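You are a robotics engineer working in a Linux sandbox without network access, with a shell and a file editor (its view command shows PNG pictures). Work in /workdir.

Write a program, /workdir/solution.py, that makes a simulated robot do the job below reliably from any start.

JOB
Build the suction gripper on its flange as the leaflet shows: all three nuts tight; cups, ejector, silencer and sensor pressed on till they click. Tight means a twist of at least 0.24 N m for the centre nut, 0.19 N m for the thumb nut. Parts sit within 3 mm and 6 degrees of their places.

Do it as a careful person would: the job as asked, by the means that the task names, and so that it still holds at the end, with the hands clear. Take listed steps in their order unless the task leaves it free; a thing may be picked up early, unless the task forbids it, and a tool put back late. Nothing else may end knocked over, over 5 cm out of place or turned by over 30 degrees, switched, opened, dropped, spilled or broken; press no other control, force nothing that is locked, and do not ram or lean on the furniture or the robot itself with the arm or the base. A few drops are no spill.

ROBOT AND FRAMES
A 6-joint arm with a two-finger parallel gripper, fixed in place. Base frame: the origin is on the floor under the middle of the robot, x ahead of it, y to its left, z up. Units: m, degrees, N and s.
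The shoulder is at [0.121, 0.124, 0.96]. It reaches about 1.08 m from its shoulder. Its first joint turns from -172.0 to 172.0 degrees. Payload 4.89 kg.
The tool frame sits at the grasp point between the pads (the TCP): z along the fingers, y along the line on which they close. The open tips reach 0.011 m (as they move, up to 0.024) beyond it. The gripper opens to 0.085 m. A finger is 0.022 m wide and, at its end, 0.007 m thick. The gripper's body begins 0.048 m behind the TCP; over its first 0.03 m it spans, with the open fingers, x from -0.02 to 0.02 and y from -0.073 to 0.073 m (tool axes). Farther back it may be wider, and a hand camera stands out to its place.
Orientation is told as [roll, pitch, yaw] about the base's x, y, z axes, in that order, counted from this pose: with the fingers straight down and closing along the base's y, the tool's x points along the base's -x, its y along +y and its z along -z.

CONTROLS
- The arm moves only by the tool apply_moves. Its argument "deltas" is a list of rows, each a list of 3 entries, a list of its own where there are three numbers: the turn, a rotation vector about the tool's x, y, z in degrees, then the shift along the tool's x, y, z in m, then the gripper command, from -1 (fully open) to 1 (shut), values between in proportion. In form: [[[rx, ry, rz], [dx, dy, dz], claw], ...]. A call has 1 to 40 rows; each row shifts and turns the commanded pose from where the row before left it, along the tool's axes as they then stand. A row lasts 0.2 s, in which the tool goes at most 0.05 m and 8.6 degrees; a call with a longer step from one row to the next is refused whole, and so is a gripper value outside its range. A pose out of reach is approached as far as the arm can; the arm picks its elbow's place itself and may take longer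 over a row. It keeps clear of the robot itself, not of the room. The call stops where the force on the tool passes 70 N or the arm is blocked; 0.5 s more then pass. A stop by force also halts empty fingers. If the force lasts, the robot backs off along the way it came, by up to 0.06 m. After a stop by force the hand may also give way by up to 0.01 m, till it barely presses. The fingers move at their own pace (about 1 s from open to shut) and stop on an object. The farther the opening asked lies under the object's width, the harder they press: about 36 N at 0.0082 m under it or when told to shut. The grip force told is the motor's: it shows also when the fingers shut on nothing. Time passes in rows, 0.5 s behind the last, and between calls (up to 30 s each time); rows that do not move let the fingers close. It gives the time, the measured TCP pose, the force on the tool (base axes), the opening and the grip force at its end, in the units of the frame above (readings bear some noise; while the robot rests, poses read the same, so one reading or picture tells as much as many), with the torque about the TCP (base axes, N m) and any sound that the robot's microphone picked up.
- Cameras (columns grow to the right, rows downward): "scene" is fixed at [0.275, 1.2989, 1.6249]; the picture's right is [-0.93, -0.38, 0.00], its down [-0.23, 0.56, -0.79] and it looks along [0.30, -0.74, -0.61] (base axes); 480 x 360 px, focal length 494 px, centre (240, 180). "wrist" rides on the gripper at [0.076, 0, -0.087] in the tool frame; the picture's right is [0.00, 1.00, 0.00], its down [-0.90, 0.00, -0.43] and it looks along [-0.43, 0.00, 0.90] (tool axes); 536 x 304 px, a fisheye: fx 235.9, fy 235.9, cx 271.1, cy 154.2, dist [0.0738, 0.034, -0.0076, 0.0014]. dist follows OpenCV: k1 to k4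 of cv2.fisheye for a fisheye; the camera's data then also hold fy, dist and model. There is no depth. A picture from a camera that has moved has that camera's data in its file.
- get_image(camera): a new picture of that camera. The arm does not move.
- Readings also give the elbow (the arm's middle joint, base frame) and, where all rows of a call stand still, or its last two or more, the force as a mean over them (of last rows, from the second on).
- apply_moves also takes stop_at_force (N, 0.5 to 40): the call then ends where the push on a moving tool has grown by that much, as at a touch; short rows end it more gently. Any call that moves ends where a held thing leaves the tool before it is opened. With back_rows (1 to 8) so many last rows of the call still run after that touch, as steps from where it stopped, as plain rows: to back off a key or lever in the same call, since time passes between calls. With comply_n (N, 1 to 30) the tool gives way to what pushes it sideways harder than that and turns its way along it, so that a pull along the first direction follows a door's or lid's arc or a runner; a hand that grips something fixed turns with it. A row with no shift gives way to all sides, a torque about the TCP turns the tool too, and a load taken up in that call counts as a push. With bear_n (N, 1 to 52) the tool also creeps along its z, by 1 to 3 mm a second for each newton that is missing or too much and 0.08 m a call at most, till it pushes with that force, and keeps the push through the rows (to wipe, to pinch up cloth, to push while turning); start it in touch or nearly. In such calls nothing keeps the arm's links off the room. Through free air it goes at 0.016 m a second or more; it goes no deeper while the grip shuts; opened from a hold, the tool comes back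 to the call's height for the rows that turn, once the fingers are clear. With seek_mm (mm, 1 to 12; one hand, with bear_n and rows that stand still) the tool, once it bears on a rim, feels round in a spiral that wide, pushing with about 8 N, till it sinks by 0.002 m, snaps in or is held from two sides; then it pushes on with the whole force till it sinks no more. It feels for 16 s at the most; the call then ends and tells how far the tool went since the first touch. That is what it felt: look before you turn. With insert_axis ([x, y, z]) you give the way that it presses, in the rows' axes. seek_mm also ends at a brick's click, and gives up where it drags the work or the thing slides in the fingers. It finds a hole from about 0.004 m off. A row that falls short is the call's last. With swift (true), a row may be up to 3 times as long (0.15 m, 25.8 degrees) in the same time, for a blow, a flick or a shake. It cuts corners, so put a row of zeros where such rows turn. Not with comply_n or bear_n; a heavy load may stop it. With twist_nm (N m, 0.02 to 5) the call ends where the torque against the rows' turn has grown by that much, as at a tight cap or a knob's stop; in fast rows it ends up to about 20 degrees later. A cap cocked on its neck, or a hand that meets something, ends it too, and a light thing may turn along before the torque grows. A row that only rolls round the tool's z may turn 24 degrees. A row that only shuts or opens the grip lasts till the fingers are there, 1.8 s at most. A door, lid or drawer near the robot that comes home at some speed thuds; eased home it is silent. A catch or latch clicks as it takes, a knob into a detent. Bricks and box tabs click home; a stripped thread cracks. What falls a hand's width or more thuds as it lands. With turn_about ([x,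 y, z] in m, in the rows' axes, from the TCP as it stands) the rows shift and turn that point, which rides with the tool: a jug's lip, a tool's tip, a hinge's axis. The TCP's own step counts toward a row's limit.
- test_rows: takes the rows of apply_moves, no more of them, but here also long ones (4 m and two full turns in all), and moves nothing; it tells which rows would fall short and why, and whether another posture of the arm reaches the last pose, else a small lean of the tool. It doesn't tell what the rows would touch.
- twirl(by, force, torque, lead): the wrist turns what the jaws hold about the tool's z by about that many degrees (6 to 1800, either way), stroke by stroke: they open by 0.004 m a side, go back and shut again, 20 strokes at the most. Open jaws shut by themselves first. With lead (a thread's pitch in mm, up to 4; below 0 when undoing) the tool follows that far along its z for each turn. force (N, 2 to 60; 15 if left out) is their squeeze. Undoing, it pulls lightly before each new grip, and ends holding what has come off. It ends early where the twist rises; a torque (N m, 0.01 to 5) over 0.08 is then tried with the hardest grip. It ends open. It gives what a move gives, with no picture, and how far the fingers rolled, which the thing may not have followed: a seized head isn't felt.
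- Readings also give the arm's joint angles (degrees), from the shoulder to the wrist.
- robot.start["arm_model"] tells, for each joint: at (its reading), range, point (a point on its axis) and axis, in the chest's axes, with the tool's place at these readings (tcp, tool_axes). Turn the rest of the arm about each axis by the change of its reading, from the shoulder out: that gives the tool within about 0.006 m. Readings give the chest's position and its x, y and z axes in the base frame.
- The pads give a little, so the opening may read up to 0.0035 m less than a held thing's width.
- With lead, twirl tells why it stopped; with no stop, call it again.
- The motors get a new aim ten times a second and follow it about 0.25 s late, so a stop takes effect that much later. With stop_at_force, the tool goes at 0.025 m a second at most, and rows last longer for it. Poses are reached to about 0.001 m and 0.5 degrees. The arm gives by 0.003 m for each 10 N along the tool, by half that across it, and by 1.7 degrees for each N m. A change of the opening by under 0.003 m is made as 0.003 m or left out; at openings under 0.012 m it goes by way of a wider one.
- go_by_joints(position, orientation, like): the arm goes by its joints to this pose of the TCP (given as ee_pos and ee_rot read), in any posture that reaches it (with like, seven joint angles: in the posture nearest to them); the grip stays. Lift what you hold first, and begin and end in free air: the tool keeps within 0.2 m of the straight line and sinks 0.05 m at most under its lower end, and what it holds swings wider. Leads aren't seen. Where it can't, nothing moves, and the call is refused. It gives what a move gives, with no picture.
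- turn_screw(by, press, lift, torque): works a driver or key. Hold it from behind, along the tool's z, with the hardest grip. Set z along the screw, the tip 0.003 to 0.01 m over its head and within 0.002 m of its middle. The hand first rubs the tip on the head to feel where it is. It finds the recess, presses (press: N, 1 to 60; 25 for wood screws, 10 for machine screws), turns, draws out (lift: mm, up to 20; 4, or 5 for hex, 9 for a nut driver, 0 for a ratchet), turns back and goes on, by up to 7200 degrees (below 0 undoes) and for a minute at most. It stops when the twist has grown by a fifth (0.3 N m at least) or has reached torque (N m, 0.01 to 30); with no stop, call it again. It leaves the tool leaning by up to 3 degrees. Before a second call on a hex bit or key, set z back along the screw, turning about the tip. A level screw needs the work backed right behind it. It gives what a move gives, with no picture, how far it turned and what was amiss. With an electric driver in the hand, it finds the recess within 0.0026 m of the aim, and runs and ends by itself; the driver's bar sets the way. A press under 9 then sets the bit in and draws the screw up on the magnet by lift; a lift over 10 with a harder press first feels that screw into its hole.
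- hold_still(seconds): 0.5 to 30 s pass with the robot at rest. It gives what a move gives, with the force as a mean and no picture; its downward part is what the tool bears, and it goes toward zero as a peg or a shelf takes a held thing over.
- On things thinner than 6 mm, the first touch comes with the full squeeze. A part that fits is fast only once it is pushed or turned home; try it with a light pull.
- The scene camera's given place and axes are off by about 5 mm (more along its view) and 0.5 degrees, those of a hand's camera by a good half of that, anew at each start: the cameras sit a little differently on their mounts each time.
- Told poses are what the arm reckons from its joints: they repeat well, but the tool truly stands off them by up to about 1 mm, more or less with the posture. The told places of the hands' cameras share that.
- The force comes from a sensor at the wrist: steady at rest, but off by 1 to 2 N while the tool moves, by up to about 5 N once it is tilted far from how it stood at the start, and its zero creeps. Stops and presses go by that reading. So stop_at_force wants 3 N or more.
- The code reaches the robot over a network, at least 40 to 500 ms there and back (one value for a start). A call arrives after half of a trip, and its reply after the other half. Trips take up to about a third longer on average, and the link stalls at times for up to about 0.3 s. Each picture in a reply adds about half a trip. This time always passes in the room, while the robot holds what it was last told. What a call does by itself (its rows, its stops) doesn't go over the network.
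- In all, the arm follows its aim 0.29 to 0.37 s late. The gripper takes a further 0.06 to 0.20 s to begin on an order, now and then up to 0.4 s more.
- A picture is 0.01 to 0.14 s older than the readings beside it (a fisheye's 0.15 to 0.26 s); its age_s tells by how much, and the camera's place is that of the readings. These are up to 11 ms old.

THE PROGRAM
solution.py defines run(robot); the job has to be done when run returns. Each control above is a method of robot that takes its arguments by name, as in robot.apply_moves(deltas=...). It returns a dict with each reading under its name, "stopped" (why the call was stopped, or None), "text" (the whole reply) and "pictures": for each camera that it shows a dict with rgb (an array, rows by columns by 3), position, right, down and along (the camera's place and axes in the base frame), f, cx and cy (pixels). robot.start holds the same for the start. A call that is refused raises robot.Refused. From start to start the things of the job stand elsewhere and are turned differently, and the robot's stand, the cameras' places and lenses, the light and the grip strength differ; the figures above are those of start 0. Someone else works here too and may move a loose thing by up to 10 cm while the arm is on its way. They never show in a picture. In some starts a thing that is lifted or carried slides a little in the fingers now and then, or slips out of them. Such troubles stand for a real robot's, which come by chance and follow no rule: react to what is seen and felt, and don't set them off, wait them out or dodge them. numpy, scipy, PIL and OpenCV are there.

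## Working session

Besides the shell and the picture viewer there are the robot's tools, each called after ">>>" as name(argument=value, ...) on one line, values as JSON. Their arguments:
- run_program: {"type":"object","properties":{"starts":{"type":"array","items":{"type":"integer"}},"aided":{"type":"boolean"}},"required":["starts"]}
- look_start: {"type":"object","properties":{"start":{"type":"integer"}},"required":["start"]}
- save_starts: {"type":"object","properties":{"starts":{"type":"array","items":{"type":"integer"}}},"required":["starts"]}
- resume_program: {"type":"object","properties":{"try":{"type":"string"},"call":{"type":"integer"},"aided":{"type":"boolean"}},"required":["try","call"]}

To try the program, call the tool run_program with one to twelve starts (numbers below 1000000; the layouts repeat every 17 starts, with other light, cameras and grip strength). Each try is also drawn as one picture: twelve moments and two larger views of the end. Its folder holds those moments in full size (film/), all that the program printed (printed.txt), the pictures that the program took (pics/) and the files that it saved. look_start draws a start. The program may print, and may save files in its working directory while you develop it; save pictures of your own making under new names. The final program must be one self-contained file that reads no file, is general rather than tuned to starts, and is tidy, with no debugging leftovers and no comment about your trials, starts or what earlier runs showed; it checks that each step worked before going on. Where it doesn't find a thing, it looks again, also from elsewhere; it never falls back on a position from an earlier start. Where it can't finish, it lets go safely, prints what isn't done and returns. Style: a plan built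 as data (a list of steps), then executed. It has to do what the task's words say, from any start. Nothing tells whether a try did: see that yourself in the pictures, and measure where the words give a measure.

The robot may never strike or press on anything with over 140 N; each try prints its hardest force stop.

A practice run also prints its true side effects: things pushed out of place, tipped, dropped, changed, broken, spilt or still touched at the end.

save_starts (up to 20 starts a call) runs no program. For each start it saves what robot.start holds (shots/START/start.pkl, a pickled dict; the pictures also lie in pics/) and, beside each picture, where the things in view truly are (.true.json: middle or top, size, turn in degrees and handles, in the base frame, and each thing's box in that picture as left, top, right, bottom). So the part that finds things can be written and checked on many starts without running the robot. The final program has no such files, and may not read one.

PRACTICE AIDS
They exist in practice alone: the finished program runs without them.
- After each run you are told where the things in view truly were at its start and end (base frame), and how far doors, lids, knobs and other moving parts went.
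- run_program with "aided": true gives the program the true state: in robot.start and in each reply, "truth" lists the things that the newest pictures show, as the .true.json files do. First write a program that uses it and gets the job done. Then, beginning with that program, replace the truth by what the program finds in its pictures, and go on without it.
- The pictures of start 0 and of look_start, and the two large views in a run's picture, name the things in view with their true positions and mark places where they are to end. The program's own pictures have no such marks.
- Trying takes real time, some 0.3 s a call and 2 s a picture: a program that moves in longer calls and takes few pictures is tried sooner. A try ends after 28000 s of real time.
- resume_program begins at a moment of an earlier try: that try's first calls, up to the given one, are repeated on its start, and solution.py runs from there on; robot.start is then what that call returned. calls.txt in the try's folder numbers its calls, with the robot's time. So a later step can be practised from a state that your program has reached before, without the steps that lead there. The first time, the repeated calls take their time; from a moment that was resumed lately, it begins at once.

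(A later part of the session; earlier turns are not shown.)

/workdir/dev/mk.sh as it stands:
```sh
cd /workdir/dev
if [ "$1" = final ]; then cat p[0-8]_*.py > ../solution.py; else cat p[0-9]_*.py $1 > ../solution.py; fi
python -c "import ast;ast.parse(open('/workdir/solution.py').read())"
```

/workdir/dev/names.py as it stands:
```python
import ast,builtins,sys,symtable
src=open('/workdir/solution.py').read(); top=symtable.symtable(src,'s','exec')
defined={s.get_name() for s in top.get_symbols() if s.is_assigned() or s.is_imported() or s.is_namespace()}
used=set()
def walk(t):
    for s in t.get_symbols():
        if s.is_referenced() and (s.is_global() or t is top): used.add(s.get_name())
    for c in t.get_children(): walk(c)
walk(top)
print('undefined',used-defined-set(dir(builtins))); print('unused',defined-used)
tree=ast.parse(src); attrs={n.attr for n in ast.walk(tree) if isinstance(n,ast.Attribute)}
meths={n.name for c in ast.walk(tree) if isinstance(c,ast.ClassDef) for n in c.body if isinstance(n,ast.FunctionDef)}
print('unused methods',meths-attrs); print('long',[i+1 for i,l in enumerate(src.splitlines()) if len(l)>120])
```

```bash
cd /workdir/dev; mkdir -p old7; cp p?_*.py old7/; sh mk.sh final; python names.py; cat p2_vision.py
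```

```text
undefined set()
unused {'NEST_TOP', 'POST_Y', 'GROOVE_FLOOR', 'POST_TOP', 'BEAM_STUD_TOP', 'PIN_DEPTH', 'PIN_X', '_', 'SLEEVE_HEIGHT', 'run', 'GROOVE_X'}
unused methods {'__init__'}
long []


# ---------------------------------------------------------------- pictures

def sample(image, uv):
    """Bilinear look-up at any array of pixel places."""
    flat = uv.reshape(-1, 2).astype(np.float32)
    padded = np.resize(flat, (-(-len(flat) // 1024), 1024, 2))
    values = cv2.remap(image, padded, None, cv2.INTER_LINEAR, borderMode=cv2.BORDER_REPLICATE)
    return values.reshape((-1,) + image.shape[2:])[:len(flat)].reshape(uv.shape[:-1] + image.shape[2:])


def ramp(value, low, high):
    return np.clip((value - low) / (high - low), 0, 1)


# Per paint: log red/green and log blue/green against the bench, the tolerance, and the range of log brightness.
PAINTS = {"orange": (0.82, -0.52, 0.35, -2.0, 1.0), "blue": (-0.44, 0.54, 0.35, -2.0, 1.0),
          "green": (-0.47, -0.22, 0.25, -2.0, 1.0), "brown": (0.29, -0.47, 0.22, -1.4, 0.0),
          "yellow": (0.26, -0.9, 0.45, -0.5, 1.0), "brass": (0.2, -0.3, 1.2, -2.0, 1.0),
          "black": (0.07, 0.07, 0.17, -3.0, -0.45), "grey": (0.11, 0.11, 0.12, -2.0, 1.0),
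          "metal": (0.11, 0.05, 0.12, -0.8, 1.0), "steel": (0.04, 0.04, 0.2, -1.1, 1.0)}


class View:
    """A picture with its camera. Colours are told against the bench's green, which cancels light and cast."""

    def __init__(self, picture, mount=None, tool=None, opening=None):
        self.picture = picture
        self.mount = np.zeros(6) if mount is None else mount
        self.told_eye = 1e3 * np.array(picture["position"], float)
        self.told_axes = Rotation.from_matrix(
            np.array([picture["right"], picture["down"], picture["along"]], float).T).as_matrix()
        self.tool, self.opening, self.painted = tool, opening, {}
        logs = np.log(self.smoothed() + 6)
        colour = np.dstack([logs[..., 0] - logs[..., 1], logs[..., 2] - logs[..., 1], logs[..., 1]])
        self.bench = self.bench_colour(colour)
        self.colour = colour - self.bench
        self.open = np.zeros(logs.shape[:2], np.float32)
        self.open[3:-3, 3:-3] = 1
        if tool is not None:
            self.mask_hand(opening)

    def afresh(self):
        """The same view, without the memory that its worked-out images take."""
        return View(self.picture, self.mount, self.tool, self.opening)

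    def smoothed(self):
        return cv2.GaussianBlur(np.asarray(self.picture["rgb"], np.float32), (0, 0), 0.7)

    @cached_property
    def signal(self):
        """Brightness and two opponent colours, in which edges are sought."""
        opponent = np.array([[0.4, 0.45, 0.15], [1.1, -1.1, 0], [0, -0.9, 0.9]], np.float32)
        return self.smoothed() @ opponent.T / np.exp(self.bench[2])

    @cached_property
    def grain(self):
        gx, gy = (cv2.Sobel(self.signal, -1, *order, scale=0.125) for order in ((1, 0), (0, 1)))
        return np.dstack([(gx * gx).sum(2), (gx * gy).sum(2), (gy * gy).sum(2)])

    @staticmethod
    def bench_colour(colour):
        red, blue, level = colour.reshape(-1, 3).T
        greenish = (red > -0.3) & (red < -0.035) & (blue > -0.3) & (blue < -0.02) & (level > 4.3)
        if greenish.sum() < 500:
            return np.array([-0.13, -0.11, 5.2], np.float32)
        counts, reds, blues = np.histogram2d(red[greenish], blue[greenish], 30, [[-0.3, 0], [-0.3, 0]])
        i, j = np.unravel_index(ndimage.gaussian_filter(counts, 1).argmax(), counts.shape)
        greenish &= np.hypot(red - reds[i] - 0.005, blue - blues[j] - 0.005) < 0.04
        return np.median(colour.reshape(-1, 3)[greenish], axis=0)

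    @cached_property
    def foreign(self):
        """From 0 to 1 per pixel: unlike the bench. Polished steel mirrors its green and shows by darkness alone."""
        tinted, level = ramp(np.hypot(*self.colour[..., :2].T).T, 0.04, 0.08), self.colour[..., 2]
        foreign = tinted
        for _ in range(2):
            total, weight = (cv2.GaussianBlur(image * (1.001 - foreign), (0, 0), 9) for image in (level, 1))
            foreign = np.maximum(tinted, ramp(abs(level - total / weight), 0.12, 0.25))
        return foreign

    def paint(self, name, off_bench=False):
        """From 0 to 1 per pixel: how much it looks like that paint and, unless off the bench, unlike the bench."""
        if name not in self.painted:
            red, blue, tolerance, darkest, brightest = PAINTS[name]
            level = self.colour[..., 2]
            off = np.hypot(self.colour[..., 0] - red, self.colour[..., 1] - blue)
            self.painted[name] = (ramp(off, 1.2 * tolerance, 0.7 * tolerance)
                                  * ramp(np.minimum(level - darkest, brightest - level), -0.1, 0.1))
        return self.painted[name] if off_bench else self.painted[name] * self.foreign

    def covered(self, things, margin=3):
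        """1 in the pixels that these things take up."""
        mask = np.zeros_like(self.open)
        for thing in things:
            for solid in thing.shape.solids:
                points = thing.world(solid.hull)
                points = points[(points - self.eye) @ self.told_axes[:, 2] > 1]
                if len(points):
                    cv2.fillConvexPoly(mask, cv2.convexHull(self.project(points).round().astype(np.int32)), 1)
        return cv2.dilate(mask, np.ones((2 * margin + 1,) * 2, np.uint8))

    def depths(self, things):
        """Per pixel, the distance to the nearest of these things."""
        points = np.concatenate([thing.world(thing.shape.cloak) for thing in things])
        points = points[self.shows(self.project(points))]
        columns, rows = self.project(points).round().astype(int).T
        depths = np.full_like(self.open, 1e4)
        np.minimum.at(depths, (rows, columns), np.linalg.norm(points - self.eye, axis=1))
        return ndimage.grey_opening(depths, 9)

    @cached_property
    def looks(self):
        """Per pixel, the colour and the steepness of the brightness."""
        return np.dstack([self.colour, np.hypot(*np.gradient(self.colour[..., 2]))])

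    @cached_property
    def range_of_looks(self):
        return [nearby(self.looks, np.ones((3, 3), np.uint8)) for nearby in (cv2.erode, cv2.dilate)]

    def differs(self, points, looks):
        """From 0 to 1: how far these looks are from this view's at the points. A soft shadow counts for little."""
        low, high = (sample(limit, self.project(points)) for limit in self.range_of_looks)
        less, more = (low - looks) / (0.05, 0.05, 0.8, 1), (looks - high) / (0.05, 0.05, 0.15, 0.09)
        return ramp(np.maximum(less, more).max(-1), 0.3, 1)

    def mask_hand(self, opening):
        for block in finger_blocks(opening) + [PALM]:
            outline = self.project(self.tool.world(block.hull))
            cv2.fillConvexPoly(self.open, cv2.convexHull(outline.round().astype(np.int32)), 0)
        self.open = cv2.erode(self.open, np.ones((3, 3), np.uint8))
        rows, columns = np.indices(self.open.shape)
        self.open[np.hypot(columns - self.picture["cx"], rows - self.picture["cy"]) > 1.14 * self.picture["f"]] = 0

    def camera(self, mount=None):
        mount = self.mount if mount is None else mount
        return self.told_eye + self.told_axes @ mount[:3], self.told_axes @ turn(mount[3:])

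    @property
    def eye(self):
        return self.camera()[0]

    def project(self, points, mount=None):
        eye, axes = self.camera(mount)
        q, lens = (points - eye) @ axes, self.picture
        if lens.get("model") == "fisheye":
            off = np.hypot(q[..., 0], q[..., 1]) + 1e-9
            angle = np.arctan2(off, q[..., 2])
            scale = angle * np.polyval([*lens["dist"][::-1], 1], angle ** 2) / off
        else:
            scale = 1 / np.maximum(q[..., 2], 1e-3)
        return q[..., :2] * scale[..., None] * (lens["f"], lens.get("fy", lens["f"])) + (lens["cx"], lens["cy"])

    def shows(self, uv):
        return sample(self.open, uv) > 0.99

    def unhidden(self, points, things):
        seen = self.shows(self.project(points))
        for thing in things:
            if seen.any():
                seen[seen] = ~thing.hides(points[seen], self.eye)
        return seen

    def outline(self, thing, others=()):
        """The thing's edges that can be seen: points in space and their normals in the picture."""
        points, tangents = thing.shape.edges(thing.local(self.eye))
        points, tangents = thing.world(points), tangents @ thing.axes.T
        seen = self.unhidden(points, [thing, *others])
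        points, tangents = points[seen], tangents[seen]
        foreshortened = np.linalg.norm(np.cross(tangents, unit(points - self.eye)), axis=1)
        keep = np.diff(np.floor(np.cumsum(np.minimum(1.3 * foreshortened, 1))), prepend=0) > 0
        along = unit(self.project(points[keep] + 0.2 * tangents[keep]) - self.project(points[keep]))
        return points[keep], along[:, ::-1] * (1, -1)

    def edge_strength(self, uv, normals):
        """From 0 to 1: how plainly an edge with that normal passes there."""
        xx, xy, yy = np.moveaxis(sample(self.grain, uv), -1, 0)
        across = np.maximum(xx * normals[..., 0] ** 2 + 2 * xy * normals.prod(-1) + yy * normals[..., 1] ** 2, 0)
        lead = np.maximum(np.sqrt(across) - np.sqrt(np.maximum(xx + yy - across, 0)), 0)
        return lead / (lead + 0.03)

    def nearest_edges(self, uv, normals, reach):
        """Where the picture's edges cross the normals, and how much each crossing counts."""
        offsets = np.arange(-reach - 1, reach + 1.01, 0.25)
        rays = uv[:, None] + offsets[:, None] * normals[:, None]
        along = 0.8 * normals[:, None, ::-1] * (1, -1)
        profile = sum(sample(self.signal, rays + k * along) for k in (-1, 0, 1)) / 3
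        slope = ndimage.gaussian_filter1d(np.linalg.norm(profile[:, 4:] - profile[:, :-4], axis=-1), 1.5, axis=1)
        offsets, inner = offsets[3:-3], slope[:, 1:-1]
        peaks = (inner >= slope[:, :-2]) & (inner > slope[:, 2:])
        merit = peaks * np.sqrt(inner) * np.exp(-0.5 * (offsets / reach) ** 2)
        rows, best = np.arange(len(uv)), merit.argmax(1)
        before, peak, after = (slope[rows, best + k] for k in range(3))
        fine = np.clip(0.5 * (before - after) / np.minimum(before - 2 * peak + after, -1e-9), -1, 1)
        weights = peaks[rows, best] * ramp(peak, 0.015, 0.09)
        return uv + (offsets[best] + 0.25 * fine)[:, None] * normals, weights


# ------------------------------------------------------------------ fitting

def slides(*ways):
    """Freedoms of a fit: (shift, spin, how far it may be off)."""
    return [(way, np.zeros(3), doubt) for way, doubt in ways]


def spins(*ways):
    return [(np.zeros(3), way, doubt) for way, doubt in ways]


ON_BENCH = slides((X, 10), (Y, 10)) + spins((Z, 10))
IN_SPACE = ON_BENCH + slides((Z, 5)) + spins((X, 10), (Y, 10))
MOUNT_DOUBT = np.array([3, 3, 5, 0.3, 0.3, 0.3])


def align(thing, views, others, span, step, yaws=(0,)):
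    """The best of all shifts and turns on a grid, by the edges that the views show."""
    ticks = np.arange(-span, span + 0.01, step)
    shifts = np.array(list(product(ticks, ticks, [0.0])))
    best, best_score = thing, -1.0
    for yaw in yaws:
        turned = thing.moved(0, yaw * Z)
        total, count = 0.0, 10
        for view in views:
            points, normals = view.outline(turned, others)
            keep = slice(None, None, 1 + len(points) // 200)
            if len(points):
                total += view.edge_strength(view.project(points[keep] + shifts[:, None]), normals[keep]).sum(1)
                count += len(points[keep])
        if np.max(total) / count > best_score:
            best, best_score = turned.moved(shifts[np.argmax(total)]), np.max(total) / count
    return best


def refine(thing, views, others, freedoms, reaches=(3, 2, 1.5, 1.5), mount=None, pivot=None):
    """Least-squares fit of the thing's edges to the views; a given camera mount is fitted too, in place."""
    shifts, turns, doubts = (np.array(column, float) for column in zip(*freedoms))
    n = len(freedoms)
    start, state = thing, np.zeros(n) if mount is None else np.r_[np.zeros(n), mount]
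    doubts = doubts if mount is None else np.r_[doubts, MOUNT_DOUBT]

    def placed(x):
        return start.moved(x[:n] @ shifts, x[:n] @ turns, pivot)

    for reach in reaches:
        thing, matches = placed(state), []
        for view in views:
            points, normals = view.outline(thing, others)
            if len(points):
                matches.append((view, thing.local(points), normals,
                                *view.nearest_edges(view.project(points), normals, reach)))
        if not matches:
            break

        def misfit(x):
            at = placed(x)
            return np.concatenate([((view.project(at.world(points), None if mount is None else x[n:]) - found)
                                    * normals).sum(1) for view, points, normals, found, _ in matches])

        errors, trust = misfit(state), np.concatenate([match[4] for match in matches])
        slopes = np.stack([(misfit(state + 0.01 * e) - errors) / 0.01 for e in np.eye(len(state))], 1)
        change = np.zeros(len(state))
        for _ in range(4):
            weights = trust / (1 + ((errors + slopes @ change) / (0.3 * reach)) ** 2)
            change = -np.linalg.solve(slopes.T * weights @ slopes + np.diag(doubts ** -2.0),
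                                      slopes.T @ (weights * errors) + state / doubts ** 2)
        state = state + change
        if mount is not None:
            mount[:] = state[n:]
    return placed(state)


def edge_support(thing, views, others=()):
    """The share of the thing's edges that the views show right where they should be."""
    hits, count = 0.0, 5
    for view in views:
        points, normals = view.outline(thing, others)
        if len(points):
            uv = view.project(points)
            slack = max(1.0, 0.9 * view.picture["f"] / np.linalg.norm(thing.middle - view.eye))
            found, weights = view.nearest_edges(uv, normals, 2 * slack)
            hits += (np.sqrt(weights) * ramp(np.linalg.norm(found - uv, axis=1) / slack, 1.4, 0.6)).sum()
            count += len(points)
    return hits / count


def paint_support(thing, views, others=()):
    """The share of the thing's visible skin that has the right colour."""
    hits, count = 0.0, 3
    keep = slice(None, None, 1 + len(thing.shape.points) // 300)
    normals, paints = thing.shape.normals[keep] @ thing.axes.T, thing.shape.paints[keep]
    points = thing.points[keep] + 0.3 * normals
    for view in views:
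        seen = (unit(view.eye - points) * normals).sum(1) > 0.3
        seen[seen] = view.unhidden(points[seen], [thing, *others])
        for name in set(paints[seen]):
            hits += sample(view.paint(name), view.project(points[seen & (paints == name)])).sum()
        count += seen.sum()
    return hits / count


def support(thing, views, others=()):
    return edge_support(thing, views, others) * paint_support(thing, views, others)


def calibrate(flange, views, mount):
    """Fits the flange to each view alone, then finds the camera mount (in place) that makes them agree."""
    alone = [refine(align(flange, [view], [], 16, 1, (-2, 0, 2)), [view], [], ON_BENCH + slides((Z, 8)),
                    (4, 3, 3, 2, 1.5)) for view in views]
    seen = [view.project(fit.points[::40]) for view, fit in zip(views, alone)]

    def placed(x):
        return flange.moved(x[0] * X + x[1] * Y, x[2] * Z)

    def misfit(x):
        return np.concatenate([(view.project(placed(x).points[::40], x[3:]) - uv).ravel()
                               for view, uv in zip(views, seen)] + [x[3:] / MOUNT_DOUBT])

    best = least_squares(misfit, np.r_[0, 0, 0, mount], loss="soft_l1").x
    mount[:] = best[3:]
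    return refine(placed(best), views, [], ON_BENCH, (3, 2, 2, 1.5, 1.5), mount=mount)


def ground_grid(centre, axes, half_x, half_y, step):
    xs, ys = np.meshgrid(np.arange(-half_x, half_x + 1, step), np.arange(-half_y, half_y + 1, step), indexing="ij")
    return centre + np.stack([xs, ys, 0 * xs], -1) @ axes.T


def flange_guesses(view, grid, step):
    """Places on the grid that look like a dark grey square amid bare bench, best first."""
    uv = view.project(grid)
    red, blue, level = np.moveaxis(sample(view.colour, uv), -1, 0)
    seen = view.shows(uv)
    grey = seen & (abs(red - 0.14) < 0.09) & (abs(blue - 0.13) < 0.09) & (level < 0.1) & (level > -1.6)
    bench = seen & (np.hypot(red, blue) < 0.06)
    orange = seen & (red > 0.6) & (blue < -0.2)

    def share(mask, size):
        return ndimage.uniform_filter(mask.astype(np.float32), round(size / step) | 1, mode="constant")

    def ring(mask):
        return share(mask, 300) * 300 ** 2 - share(mask, 200) * 200 ** 2

    score = share(share(grey, 100), 30) * (ring(bench) / np.maximum(ring(seen), 2e4)) ** 0.5
    score *= 1 + ramp(share(orange, 560) * 560 ** 2, 1000, 5000)
    peaks = (score == ndimage.maximum_filter(score, round(160 / step))) & (score > 0.25)
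    return grid[peaks][np.argsort(-score[peaks])]
```

```bash
cd /workdir/dev; sh mk.sh; du -sh /workdir/runs; df -h /workdir | tail -1
```

```text
7.9G	/workdir/runs
/dev/vda        252G  9.3G   72G  12% /
```

>>> run_program(starts=[82,83,84,85,86,87,88,89])

```text
start 82: the program ran to its end; ended at 1331 s after 447 calls; force stops 0; side effects: none; picture: runs/027_start82/film.png
truly, at the start (base frame, m): dowel pin middle [0.648, 0.115, 0.754], turned 161.0 degrees; dowel pin middle [0.599, 0.057, 0.754], turned -63.0 degrees; gripper beam middle [0.677, 0.264, 0.757], turned -98.0 degrees; cross arm middle [0.725, 0.482, 0.762], turned -11.0 degrees; spacer sleeve middle [0.409, 0.331, 0.752], turned -31.0 degrees; spacer sleeve middle [0.468, 0.385, 0.752], turned -14.0 degrees; cross arm middle [0.756, 0.604, 0.762], turned 86.0 degrees; spacer sleeve middle [0.535, 0.584, 0.752], turned -79.0 degrees; spacer sleeve middle [0.478, 0.488, 0.752], turned -63.0 degrees; centre nut middle [0.61, 0.449, 0.751], turned -20.0 degrees; thumb nut middle [0.57, 0.506, 0.748], turned 94.0 degrees; suction cup middle [0.577, 0.136, 0.753], turned -138.0 degrees; suction cup middle [0.586, -0.042, 0.753], turned -142.0 degrees; thumb nut middle [0.444, 0.574, 0.748], turned -162.0 degrees; suction cup middle [0.411, 0.084, 0.753], turned -176.0 degrees; suction cup middle [0.436, 0.254, 0.753], turned 131.0 degrees
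truly, at the end (base frame, m): gripper beam middle [0.534, 0.286, 0.801], turned -90.0 degrees; cross arm middle [0.534, 0.392, 0.817], turned -90.0 degrees; spacer sleeve middle [0.584, 0.391, 0.819], turned -59.0 degrees; spacer sleeve middle [0.584, 0.181, 0.819], turned -21.0 degrees; cross arm middle [0.534, 0.181, 0.817], turned 90.0 degrees; spacer sleeve middle [0.484, 0.181, 0.819], turned -118.0 degrees; spacer sleeve middle [0.484, 0.391, 0.819], turned -101.0 degrees; centre nut middle [0.535, 0.285, 0.811], turned -68.0 degrees; thumb nut middle [0.533, 0.391, 0.815], turned 39.0 degrees; suction cup middle [0.484, 0.391, 0.844], turned -146.0 degrees; suction cup middle [0.484, 0.181, 0.844], turned -138.0 degrees; thumb nut middle [0.534, 0.181, 0.815], turned 127.0 degrees; suction cup middle [0.584, 0.181, 0.844], turned -163.0 degrees; suction cup middle [0.584, 0.392, 0.844], turned 129.0 degrees; vacuum ejector middle [0.534, 0.226, 0.817], turned 90.0 degrees; silencer middle [0.534, 0.226, 0.84], turned 141.0 degrees
The gripper is built.

start 83: the program ran to its end; ended at 1393 s after 458 calls; force stops 0; side effects: none; picture: runs/027_start83/film.png
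truly, at the start (base frame, m): dowel pin middle [0.559, 0.036, 0.754], turned -115.0 degrees; dowel pin middle [0.548, -0.095, 0.754], turned 37.0 degrees; gripper beam middle [0.73, 0.278, 0.757], turned 93.0 degrees; cross arm middle [0.637, 0.578, 0.762], turned 156.0 degrees; spacer sleeve middle [0.524, 0.529, 0.752], turned -114.0 degrees; spacer sleeve middle [0.555, 0.482, 0.752], turned -21.0 degrees; cross arm middle [0.848, 0.609, 0.762], turned 122.0 degrees; spacer sleeve middle [0.603, 0.67, 0.752], turned 125.0 degrees; spacer sleeve middle [0.632, 0.37, 0.752], turned -127.0 degrees; centre nut middle [0.486, 0.409, 0.751], turned 120.0 degrees; thumb nut middle [0.685, 0.472, 0.748], turned 71.0 degrees; suction cup middle [0.477, 0.227, 0.753], turned -50.0 degrees; suction cup middle [0.902, -0.008, 0.753], turned -94.0 degrees; thumb nut middle [0.557, 0.372, 0.748], turned -66.0 degrees; suction cup middle [0.468, 0.077, 0.753], turned 88.0 degrees; suction cup middle [0.54, 0.106, 0.753], turned -33.0 degrees
truly, at the end (base frame, m): gripper beam middle [0.634, 0.285, 0.801], turned -90.0 degrees; cross arm middle [0.634, 0.389, 0.817], turned 91.0 degrees; spacer sleeve middle [0.685, 0.18, 0.819], turned -151.0 degrees; spacer sleeve middle [0.684, 0.389, 0.819], turned -56.0 degrees; cross arm middle [0.635, 0.18, 0.817], turned 91.0 degrees; spacer sleeve middle [0.585, 0.179, 0.819], turned 83.0 degrees; spacer sleeve middle [0.584, 0.389, 0.819], turned -177.0 degrees; centre nut middle [0.635, 0.284, 0.811], turned 75.0 degrees; thumb nut middle [0.635, 0.18, 0.815], turned -7.0 degrees; suction cup middle [0.684, 0.39, 0.844], turned -61.0 degrees; suction cup middle [0.585, 0.179, 0.844], turned -83.0 degrees; thumb nut middle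 [0.634, 0.39, 0.815], turned -52.0 degrees; suction cup middle [0.685, 0.18, 0.844], turned 97.0 degrees; suction cup middle [0.584, 0.389, 0.844], turned -75.0 degrees; vacuum ejector middle [0.635, 0.225, 0.817], turned 91.0 degrees; silencer middle [0.635, 0.225, 0.84], turned -25.0 degrees
The gripper is built.

start 84: the program ran to its end; ended at 1366 s after 459 calls; force stops 0; side effects: none; picture: runs/027_start84/film.png
truly, at the start (base frame, m): dowel pin middle [0.513, 0.126, 0.754], turned 161.0 degrees; dowel pin middle [0.777, 0.132, 0.754], turned 87.0 degrees; gripper beam middle [0.749, 0.369, 0.757], turned -95.0 degrees; cross arm middle [0.591, 0.532, 0.762], turned 28.0 degrees; spacer sleeve middle [0.6, 0.631, 0.752], turned -25.0 degrees; spacer sleeve middle [0.436, 0.363, 0.752], turned 162.0 degrees; cross arm middle [0.85, 0.554, 0.762], turned -69.0 degrees; spacer sleeve middle [0.524, 0.622, 0.752], turned 129.0 degrees; spacer sleeve middle [0.531, 0.366, 0.752], turned 158.0 degrees; centre nut middle [0.49, 0.512, 0.751], turned 28.0 degrees; thumb nut middle [0.63, 0.195, 0.748], turned 152.0 degrees; suction cup middle [0.428, -0.082, 0.753], turned 171.0 degrees; suction cup middle [0.466, 0.105, 0.753], turned 83.0 degrees; thumb nut middle [0.484, 0.578, 0.748], turned 117.0 degrees; suction cup middle [0.813, -0.03, 0.753], turned -59.0 degrees; suction cup middle [0.522, 0.056, 0.753], turned 159.0 degrees
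truly, at the end (base frame, m): gripper beam middle [0.585, 0.285, 0.801], turned -91.0 degrees; cross arm middle [0.587, 0.39, 0.817], turned -91.0 degrees; spacer sleeve middle [0.637, 0.389, 0.819], turned 129.0 degrees; cross arm middle [0.584, 0.18, 0.817], turned -91.0 degrees; spacer sleeve middle [0.633, 0.179, 0.819], turned 82.0 degrees; spacer sleeve middle [0.537, 0.39, 0.819], turned 66.0 degrees; centre nut middle [0.585, 0.285, 0.811], turned -40.0 degrees; thumb nut middle [0.587, 0.39, 0.815], turned 59.0 degrees; suction cup middle [0.534, 0.181, 0.844], turned -155.0 degrees; suction cup middle [0.637, 0.39, 0.844], turned 84.0 degrees; thumb nut middle [0.584, 0.18, 0.815], turned 35.0 degrees; suction cup middle [0.633, 0.179, 0.844], turned -47.0 degrees; suction cup middle [0.537, 0.391, 0.844], turned 170.0 degrees; vacuum ejector middle [0.585, 0.225, 0.817], turned 90.0 degrees; silencer middle [0.585, 0.225, 0.84], turned 63.0 degrees; part sensor middle [0.586, 0.345, 0.813], turned -43.0 degrees
The gripper is built.

start 85: the program ran to its end; ended at 1685 s after 632 calls; force stops 0; side effects: none; picture: runs/027_start85/film.png
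truly, at the start (base frame, m): gripper beam middle [0.83, 0.388, 0.757], turned -71.0 degrees; cross arm middle [0.794, 0.658, 0.762], turned -95.0 degrees; spacer sleeve middle [0.636, 0.681, 0.752], turned -73.0 degrees; spacer sleeve middle [0.705, 0.558, 0.752], turned 95.0 degrees; cross arm middle [0.609, 0.462, 0.762], turned 13.0 degrees; spacer sleeve middle [0.52, 0.364, 0.752], turned -28.0 degrees; spacer sleeve middle [0.945, 0.51, 0.752], turned -142.0 degrees; centre nut middle [0.531, 0.548, 0.751], turned -157.0 degrees; thumb nut middle [0.686, 0.459, 0.748], turned -33.0 degrees; suction cup middle [0.674, -0.073, 0.753], turned 176.0 degrees; suction cup middle [0.638, 0.0, 0.753], turned 65.0 degrees; thumb nut middle [0.805, 0.553, 0.748], turned -9.0 degrees; suction cup middle [0.592, 0.357, 0.753], turned -13.0 degrees; suction cup middle [0.558, 0.303, 0.753], turned -173.0 degrees; vacuum ejector middle [0.644, 0.062, 0.757], turned 135.0 degrees; silencer middle [0.623, -0.097, 0.752], turned 149.0 degrees
truly, at the end (base frame, m): gripper beam middle [0.684, 0.286, 0.801], turned -90.0 degrees; cross arm middle [0.684, 0.181, 0.817], turned -90.0 degrees; spacer sleeve middle [0.634, 0.39, 0.819], turned 68.0 degrees; cross arm middle [0.684, 0.391, 0.817], turned -90.0 degrees; spacer sleeve middle [0.733, 0.391, 0.819], turned -54.0 degrees; spacer sleeve middle [0.734, 0.182, 0.819], turned -157.0 degrees; centre nut middle [0.684, 0.286, 0.811], turned 138.0 degrees; thumb nut middle [0.684, 0.391, 0.815], turned -143.0 degrees; suction cup middle [0.634, 0.181, 0.844], turned 56.0 degrees; suction cup middle [0.734, 0.182, 0.844], turned 79.0 degrees; thumb nut middle [0.684, 0.181, 0.815], turned -69.0 degrees; suction cup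 middle [0.634, 0.391, 0.844], turned -24.0 degrees; suction cup middle [0.734, 0.391, 0.844], turned 169.0 degrees; vacuum ejector middle [0.684, 0.226, 0.817], turned -89.0 degrees; silencer middle [0.684, 0.226, 0.84], turned 173.0 degrees; part sensor middle [0.684, 0.346, 0.813], turned 101.0 degrees
near right sleeve: the sleeve slipped out of the fingers
near right sleeve: the sleeve slipped out of the fingers
near right cup: the cup slipped out of the fingers
The gripper is built.

start 86: the program ran to its end; ended at 1320 s after 432 calls; force stops 0; side effects: none; picture: runs/027_start86/film.png
truly, at the start (base frame, m): dowel pin middle [0.864, -0.043, 0.754], turned 12.0 degrees; gripper beam middle [0.74, 0.377, 0.757], turned 92.0 degrees; cross arm middle [0.595, 0.464, 0.762], turned -96.0 degrees; spacer sleeve middle [0.679, 0.37, 0.752], turned -117.0 degrees; spacer sleeve middle [0.561, 0.387, 0.752], turned -66.0 degrees; cross arm middle [0.741, 0.567, 0.762], turned -109.0 degrees; spacer sleeve middle [0.502, 0.398, 0.752], turned -89.0 degrees; spacer sleeve middle [0.451, 0.557, 0.752], turned -30.0 degrees; centre nut middle [0.577, 0.663, 0.751], turned -35.0 degrees; thumb nut middle [0.485, 0.633, 0.748], turned -121.0 degrees; suction cup middle [0.508, 0.333, 0.753], turned 120.0 degrees; suction cup middle [0.508, -0.028, 0.753], turned -74.0 degrees; thumb nut middle [0.483, 0.491, 0.748], turned 102.0 degrees; suction cup middle [0.506, 0.085, 0.753], turned 3.0 degrees; suction cup middle [0.611, 0.169, 0.753], turned 16.0 degrees; vacuum ejector middle [0.589, -0.064, 0.757], turned -104.0 degrees
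truly, at the end (base frame, m): gripper beam middle [0.634, 0.286, 0.801], turned -90.0 degrees; cross arm middle [0.634, 0.392, 0.817], turned -90.0 degrees; spacer sleeve middle [0.684, 0.182, 0.819], turned 153.0 degrees; spacer sleeve middle [0.683, 0.392, 0.819], turned -98.0 degrees; cross arm middle [0.634, 0.181, 0.817], turned -90.0 degrees; spacer sleeve middle [0.584, 0.392, 0.819], turned -88.0 degrees; spacer sleeve middle [0.584, 0.181, 0.819], turned -73.0 degrees; centre nut middle [0.634, 0.286, 0.811], turned -98.0 degrees; thumb nut middle [0.634, 0.181, 0.815], turned 174.0 degrees; suction cup middle [0.684, 0.392, 0.844], turned 98.0 degrees; suction cup middle [0.584, 0.181, 0.844], turned -53.0 degrees; thumb nut middle [0.633, 0.391, 0.815], turned 35.0 degrees; suction cup middle [0.684, 0.182, 0.844], turned 11.0 degrees; suction cup middle [0.584, 0.392, 0.844], turned 8.0 degrees; vacuum ejector middle [0.634, 0.226, 0.817], turned 90.0 degrees; silencer middle [0.634, 0.226, 0.84], turned -164.0 degrees
The gripper is built.

start 87: the program ran to its end; ended at 1336 s after 442 calls; force stops 0; side effects: none; picture: runs/027_start87/film.png
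truly, at the start (base frame, m): dowel pin middle [0.512, 0.073, 0.754], turned -97.0 degrees; dowel pin middle [0.476, 0.157, 0.754], turned 74.0 degrees; gripper beam middle [0.729, 0.209, 0.757], turned -100.0 degrees; cross arm middle [0.713, 0.433, 0.762], turned 64.0 degrees; spacer sleeve middle [0.71, 0.647, 0.752], turned -81.0 degrees; spacer sleeve middle [0.514, 0.45, 0.752], turned 162.0 degrees; cross arm middle [0.804, 0.524, 0.762], turned 85.0 degrees; spacer sleeve middle [0.676, 0.583, 0.752], turned -70.0 degrees; spacer sleeve middle [0.447, 0.323, 0.752], turned 11.0 degrees; centre nut middle [0.447, 0.47, 0.751], turned 167.0 degrees; thumb nut middle [0.594, 0.332, 0.748], turned 71.0 degrees; suction cup middle [0.789, -0.006, 0.753], turned -112.0 degrees; suction cup middle [0.798, 0.048, 0.753], turned -75.0 degrees; thumb nut middle [0.588, 0.392, 0.748], turned 110.0 degrees; suction cup middle [0.469, -0.156, 0.753], turned 83.0 degrees; suction cup middle [0.444, -0.02, 0.753], turned -117.0 degrees
truly, at the end (base frame, m): gripper beam middle [0.584, 0.235, 0.801], turned -91.0 degrees; cross arm middle [0.585, 0.34, 0.817], turned 89.0 degrees; spacer sleeve middle [0.533, 0.131, 0.819], turned -114.0 degrees; spacer sleeve middle [0.536, 0.341, 0.819], turned 126.0 degrees; cross arm middle [0.583, 0.13, 0.817], turned 89.0 degrees; spacer sleeve middle [0.633, 0.129, 0.819], turned -106.0 degrees; spacer sleeve middle [0.635, 0.339, 0.819], turned -15.0 degrees; centre nut middle [0.584, 0.235, 0.811], turned 99.0 degrees; thumb nut middle [0.582, 0.13, 0.815], turned 64.0 degrees; suction cup middle [0.633, 0.129, 0.844], turned -101.0 degrees; suction cup middle [0.635, 0.339, 0.844], turned -64.0 degrees; thumb nut middle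 [0.585, 0.34, 0.815], turned -17.0 degrees; suction cup middle [0.533, 0.131, 0.844], turned 138.0 degrees; suction cup middle [0.535, 0.341, 0.844], turned -94.0 degrees; vacuum ejector middle [0.583, 0.175, 0.817], turned 91.0 degrees; silencer middle [0.583, 0.175, 0.84], turned 173.0 degrees
near right sleeve: the sleeve was not between the fingers
The gripper is built.

start 88: the program ran to its end; ended at 1351 s after 447 calls; force stops 0; side effects: none; picture: runs/027_start88/film.png
truly, at the start (base frame, m): dowel pin middle [0.535, 0.126, 0.754], turned -169.0 degrees; dowel pin middle [0.646, 0.178, 0.754], turned 72.0 degrees; gripper beam middle [0.451, 0.26, 0.757], turned 96.0 degrees; cross arm middle [0.77, 0.326, 0.762], turned -81.0 degrees; spacer sleeve middle [0.622, 0.385, 0.752], turned 119.0 degrees; spacer sleeve middle [0.573, 0.49, 0.752], turned -177.0 degrees; cross arm middle [0.686, 0.631, 0.762], turned 103.0 degrees; spacer sleeve middle [0.717, 0.556, 0.752], turned -116.0 degrees; spacer sleeve middle [0.524, 0.421, 0.752], turned -22.0 degrees; centre nut middle [0.581, 0.442, 0.751], turned 120.0 degrees; thumb nut middle [0.441, 0.454, 0.748], turned 81.0 degrees; suction cup middle [0.766, 0.246, 0.753], turned 19.0 degrees; suction cup middle [0.853, 0.006, 0.753], turned -113.0 degrees; thumb nut middle [0.431, 0.724, 0.748], turned 160.0 degrees; suction cup middle [0.637, -0.087, 0.753], turned -150.0 degrees; suction cup middle [0.622, 0.117, 0.753], turned -168.0 degrees
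truly, at the end (base frame, m): gripper beam middle [0.584, 0.284, 0.801], turned -90.0 degrees; cross arm middle [0.584, 0.389, 0.817], turned -90.0 degrees; spacer sleeve middle [0.535, 0.389, 0.819], turned 111.0 degrees; spacer sleeve middle [0.634, 0.389, 0.819], turned 155.0 degrees; cross arm middle [0.584, 0.179, 0.817], turned 90.0 degrees; spacer sleeve middle [0.534, 0.179, 0.819], turned -150.0 degrees; spacer sleeve middle [0.633, 0.179, 0.819], turned -62.0 degrees; centre nut middle [0.585, 0.284, 0.811], turned 4.0 degrees; thumb nut middle [0.585, 0.389, 0.815], turned 24.0 degrees; suction cup middle [0.634, 0.389, 0.844], turned 12.0 degrees; suction cup middle [0.534, 0.179, 0.844], turned -103.0 degrees; thumb nut middle [0.584, 0.179, 0.815], turned 83.0 degrees; suction cup middle [0.634, 0.179, 0.844], turned -127.0 degrees; suction cup middle [0.534, 0.389, 0.844], turned -162.0 degrees; vacuum ejector middle [0.584, 0.224, 0.817], turned -89.0 degrees; silencer middle [0.584, 0.224, 0.84], turned -54.0 degrees
The gripper is built.

start 89: the program ran to its end; ended at 1347 s after 449 calls; force stops 0; side effects: none; picture: runs/027_start89/film.png
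truly, at the start (base frame, m): dowel pin middle [0.575, 0.506, 0.754], turned -118.0 degrees; gripper beam middle [0.759, 0.414, 0.757], turned -72.0 degrees; cross arm middle [0.758, 0.77, 0.762], turned -132.0 degrees; spacer sleeve middle [0.445, 0.479, 0.752], turned -1.0 degrees; spacer sleeve middle [0.47, 0.366, 0.752], turned -146.0 degrees; cross arm middle [0.715, 0.619, 0.762], turned 134.0 degrees; spacer sleeve middle [0.519, 0.593, 0.752], turned -89.0 degrees; spacer sleeve middle [0.563, 0.643, 0.752], turned 44.0 degrees; centre nut middle [0.553, 0.703, 0.751], turned -148.0 degrees; thumb nut middle [0.466, 0.689, 0.748], turned -105.0 degrees; suction cup middle [0.562, 0.089, 0.753], turned -159.0 degrees; suction cup middle [0.646, 0.186, 0.753], turned -82.0 degrees; thumb nut middle [0.627, 0.473, 0.748], turned -131.0 degrees; suction cup middle [0.662, 0.286, 0.753], turned -117.0 degrees; suction cup middle [0.479, 0.006, 0.753], turned -88.0 degrees; vacuum ejector middle [0.488, 0.294, 0.757], turned -37.0 degrees
truly, at the end (base frame, m): gripper beam middle [0.585, 0.384, 0.801], turned -90.0 degrees; cross arm middle [0.585, 0.279, 0.817], turned -90.0 degrees; spacer sleeve middle [0.535, 0.49, 0.819], turned -23.0 degrees; spacer sleeve middle [0.634, 0.49, 0.819], turned -173.0 degrees; cross arm middle [0.584, 0.49, 0.817], turned 90.0 degrees; spacer sleeve middle [0.635, 0.279, 0.819], turned -129.0 degrees; spacer sleeve middle [0.536, 0.279, 0.819], turned 2.0 degrees; centre nut middle [0.585, 0.385, 0.811], turned 134.0 degrees; thumb nut middle [0.585, 0.279, 0.815], turned 172.0 degrees; suction cup middle [0.635, 0.279, 0.844], turned -152.0 degrees; suction cup middle [0.534, 0.49, 0.844], turned -86.0 degrees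; thumb nut middle [0.585, 0.489, 0.815], turned 113.0 degrees; suction cup middle [0.634, 0.49, 0.844], turned -97.0 degrees; suction cup middle [0.535, 0.279, 0.844], turned -70.0 degrees; vacuum ejector middle [0.585, 0.324, 0.817], turned 90.0 degrees; silencer middle [0.585, 0.324, 0.84], turned -57.0 degrees
The gripper is built.
```

```bash
cd /workdir/runs; for s in 82 83 84 85 86 87 88 89; do f=027_start$s/log.txt; echo $s snaps $(grep -c "heard.*\(snap\|click\)" $f) tight $(grep -c "twirl.*rose" $f) $(grep END $f) $(grep heard $f | cut -d' ' -f6- | sort | uniq -c | tr '\n' ';'); done; grep -n -B4 -A14 "not between" 027_start87/log.txt | cut -c1-150; grep twirl 027_start82/log.txt | cut -c1-200
```

```text
82 snaps 7 tight 3 1331 END rss 337 7 heard snap;
83 snaps 7 tight 3 1393 END rss 342 7 heard snap;
84 snaps 7 tight 3 1366 END rss 337 7 heard snap;
85 snaps 7 tight 3 1685 END rss 342 7 heard snap;
86 snaps 7 tight 3 1320 END rss 342 7 heard snap;
87 snaps 7 tight 3 1336 END rss 339 7 heard snap;
88 snaps 7 tight 3 1351 END rss 337 7 heard snap;
89 snaps 7 tight 3 1347 END rss 339 7 heard snap;
84-995   feel sleeve -0.20 
85-995 STEP near right sleeve
86-1001   confirm sleeve <sleeve [709.9,645.1,739.7] t0> [-0.1,-0.1,0.] 0.73
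87-1010   LOSE <sleeve [709.9,645.1,739.7] t0>
88:1012 PRINT near right sleeve: the sleeve was not between the fingers
89-1012   RECOVER None
90-1016   LOOK ROUND [710.,645.1,739.7]
91-1026   confirm sleeve <sleeve [631.,646.9,739.7] t0> [0.,0.2,0.] 0.69
92-1033   grip sleeve <G L0 c0> w 14.80 off [-0.1,-0.,-0.2]
93-1051     seek [-3.8,1.4,-31.6] w 14.80 F [1.2,-1.4,1.1]  stopped in row 3: it sank and 
94-1051   lowered [-3.1,2.,-0.2] w 14.80
95-1060   feel sleeve -0.20 
96-1060 STEP far left cup
97-1064   confirm cup <cup [798.1,46.7,739.7] t0> [0.,-0.1,0.] 0.81
98-1071   grip cup <G L0 c0> w 24.40 off [-0.7,-0.,0.7]
99-1087     seek [2.7,0.8,-5.5] w 29.30 F [-2.7,-1.4,4.3]  stopped in row 3: it sank and 
100-1087   lowered [3.7,0.7,1.2] w 29.30
101-1089     bear28 [0.1,0.6,-2.3] w 29.30 F [-7.3,-2.1,26.9]  
102-1100   feel cup 1.70 
328     twirl [-0.6,0.,-1.9] w 53.60 F [0.,-0.2,-0.1] 1030.00 
397     twirl [-0.4,-0.1,-2.3] w 53.60 F [0.1,-0.1,-0.2] 900.00 
435     twirl [0.2,0.1,0.] w 53.60 F [-0.3,0.3,-0.3] 256.00 the twist at the wrist rose to
637     twirl [-0.9,0.7,-1.9] w 35.10 F [-0.4,-1.2,-0.4] 1020.00 
700     twirl [0.1,-0.5,-1.5] w 35.10 F [0.4,-0.7,-0.2] 900.00 
736     twirl [-0.1,0.,-0.5] w 35.10 F [-0.7,-0.9,-0.2] 264.00 the twist at the wrist rose to
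837     twirl [-0.6,0.,-2.2] w 35.10 F [-0.6,0.,-0.6] 1050.00 
900     twirl [-0.5,0.2,-2.2] w 35.10 F [-0.1,-0.4,-1.2] 900.00 
935     twirl [1.,0.1,0.1] w 35.10 F [-0.7,-0.1,-0.5] 239.00 the twist at the wrist rose to
```

View /workdir/runs/027_start85/film.png

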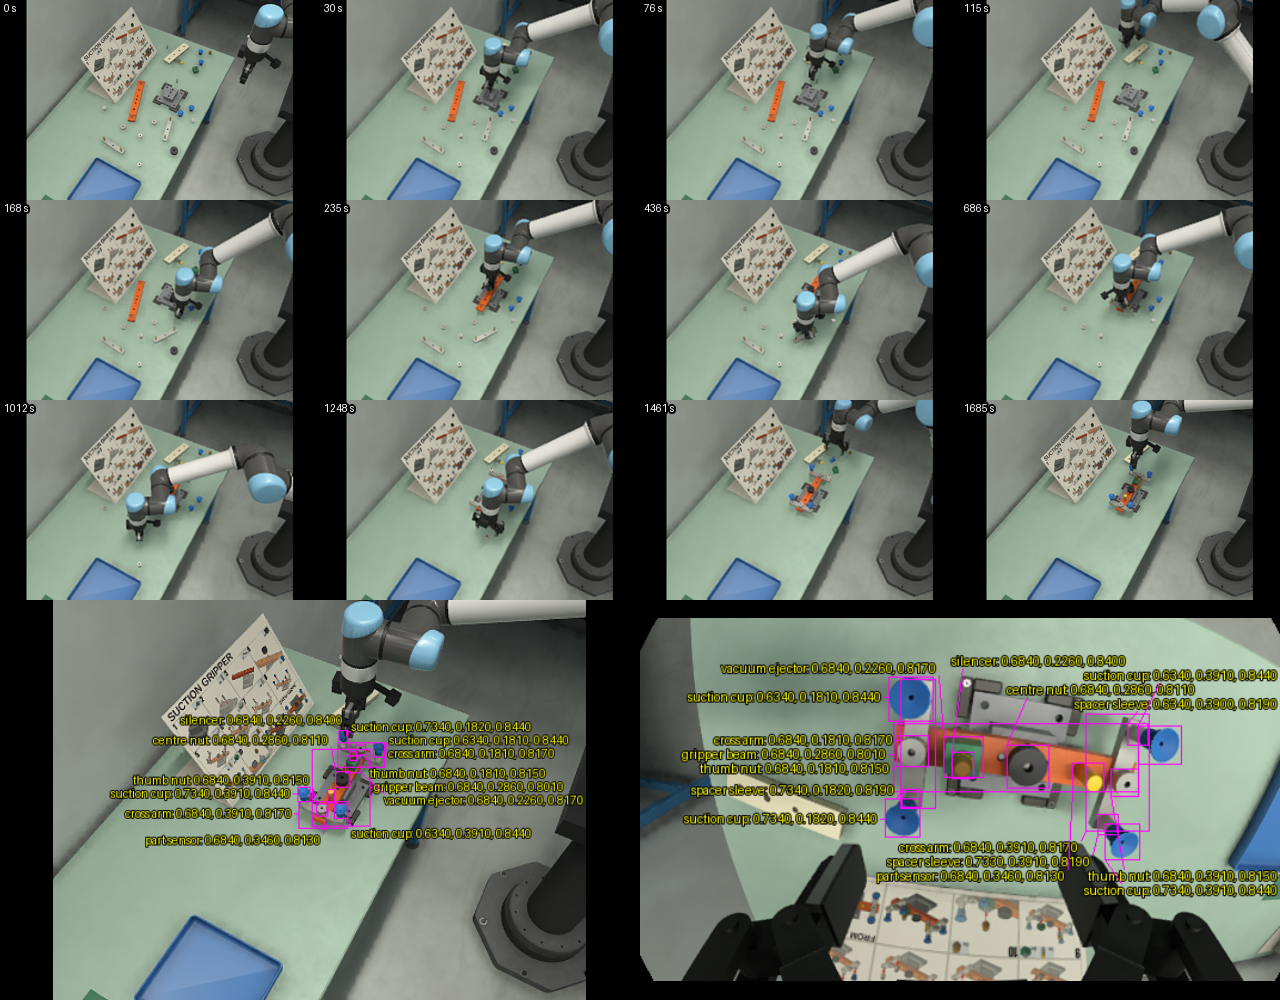

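```bash
cd /workdir/runs; grep -n -A16 "slipped" 027_start85/log.txt | cut -c1-130 | head -60; cat ../dev/f2.py
```

```text
96:1104 PRINT near right sleeve: the sleeve slipped out of the fingers
97-1104   RECOVER None
98-1116   feel sleeve None 
99-1116   HUNT sleeve [635.8,556.2,739.5] 200 200
100-1137   rough [586.,581.3,748.5] 86 0.58
101-1155   examined [586.7,581.4,747.5] 90
102-1165   grip sleeve <G L32 c14> w 14.80 off [0.2,0.7,0.2]
103-1166   set_down sleeve <P [599.7,564.4,760.2] y-36 L-58>
104-1184   confirm sleeve <sleeve [582.5,576.5,739.6] t0> [-1.1,0.9,0.] 0.45
105-1191   grip sleeve <G L0 c0> w 16.00 off [0.9,-0.1,-0.3]
106-1195     stopped stopped in row 5: the held thing left the tool; the commanded pose is now the measured one
107-1195   LOSE <sleeve [595.1,477.2,832.8] t0>
108:1195 PRINT near right sleeve: the sleeve slipped out of the fingers
109-1195   RECOVER None
110-1207   feel sleeve None 
111-1207   HUNT sleeve [595.1,477.3,739.5] 200 200
112-1232   rough [592.1,503.1,755.2] 22 0.38
113-1249   examined [592.8,501.5,751.3] 0
114-1258   grip sleeve <G L0 c0> w 16.00 off [0.5,-0.5,-0.6]
115-1269   lowered [-0.1,-0.2,-0.6] w 15.70
116-1279   feel sleeve -0.10 
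117-1279 STEP far left cup
118-1283   confirm cup <cup [557.7,303.5,739.5] t0> [0.2,-0.1,0.] 0.67
119-1290   grip cup <G L0 c0> w 23.50 off [0.,0.2,0.4]
120-1300     seek [1.4,-0.6,-7.8] w 28.80 F [-1.,0.,2.4]  stopped in row 3: it sank and 
121-1300   lowered [1.2,-1.1,0.6] w 28.80
122-1302     heard snap
123-1302     bear28 [-0.2,-0.1,-1.4] w 28.80 F [-6.8,-2.1,27.3]  
124-1312   feel cup 0.40 
--
146:1406 PRINT near right cup: the cup slipped out of the fingers
147-1406   RECOVER None
148-1415   feel cup None 
149-1415   HUNT cup [645.,112.9,739.5] 200 200
150-1442   rough [689.1,2.5,751.1] 79 0.44 [672.4,52.,791.6] 24 0.16
151-1462   examined [688.8,4.3,751.3] 78
152-1472   grip cup <G L16 c13> w 23.50 off [-0.1,0.4,0.4]
153-1474   set_down cup <P [599.1,-3.8,763.9] y-32 L-62>
154-1490   confirm cup <cup [582.8,6.6,739.6] t0> [-0.8,0.7,0.] 0.80
155-1497   grip cup <G L0 c0> w 24.40 off [0.1,-0.3,0.]
156-1510     seek [0.2,-2.8,-7.6] w 28.00 F [-2.3,0.1,4.3]  stopped in row 3: it sank and 
157-1510   lowered [0.2,-3.7,0.6] w 28.00
158-1512     bear28 [0.5,-0.7,-2.4] w 27.70 F [-6.7,-2.,28.1]  
159-1522   feel cup 1.60 
160-1529     heard snap
161-1529     bear32 [0.1,-0.5,-1.4] w 0.00 F [-7.4,-1.6,32.3]  
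162-1530   feel cup 1.80 {'push': 32}


import random as _random
_rng = _random.Random()
_P = 0.2
_state = {"seeded": False, "due": None}
_take, _call = Hand.take, Hand.call
def _take2(self, part, grasp):
    if not _state["seeded"]:
        _rng.seed(round(self.room.flange.origin[0] * 1000)); _state["seeded"] = True
    _state["due"] = None
    if _rng.random() < _P * (0.4 if _state.get("just") else 1):
        _state["due"] = _rng.choice([0, 1, 1, 1]), _rng.random()
    _state["just"] = False
    _state["n"] = 0
    return _take(self, part, grasp)
def _call2(self, control, free=False, **k):
    due = _state["due"]
    if due and self.load is not None and control == "apply_moves" and "stop_at_force" not in k and "bear_n" not in k and len(k["deltas"]) > 1:
        if _state["n"] == due[0]:
            _state["due"] = None; _state["just"] = True
            rows = k["deltas"]; i = len(rows) - 2 if due[0] == 0 else int(due[1] * len(rows))
            claw = max(-1, 1 - 2 * (self.grasp.grip.width + 10) / 85)
            rows = [r if j < i else [r[0], r[1], claw] for j, r in enumerate(rows[:i + 5])]
            rows += [[[0, 0, 0], [0, 0, 0], claw]] * (i + 5 - len(rows))
            reply = self.robot.apply_moves(deltas=rows[:40]); self.read(reply)
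            self.aim_at, self.aim_axes = self.at, self.axes
            note("  DROP", self.held)
            fallen, self.load = self.held, None
            self.room.lose(fallen)
            raise Trouble(f"the {fallen.kind} slipped out of the fingers (forced)")
        _state["n"] += 1
    return _call(self, control, free, **k)
Hand.take, Hand.call = _take2, _call2
```

```bash
cd /workdir/dev; sh mk.sh final; md5sum ../solution.py; grep -n "open(\|pickle\|truth\|note(" ../solution.py; wc -l ../solution.py
```

```text
4da4965305b00f7b98f981427371f3d0  ../solution.py
2155 ../solution.py
```

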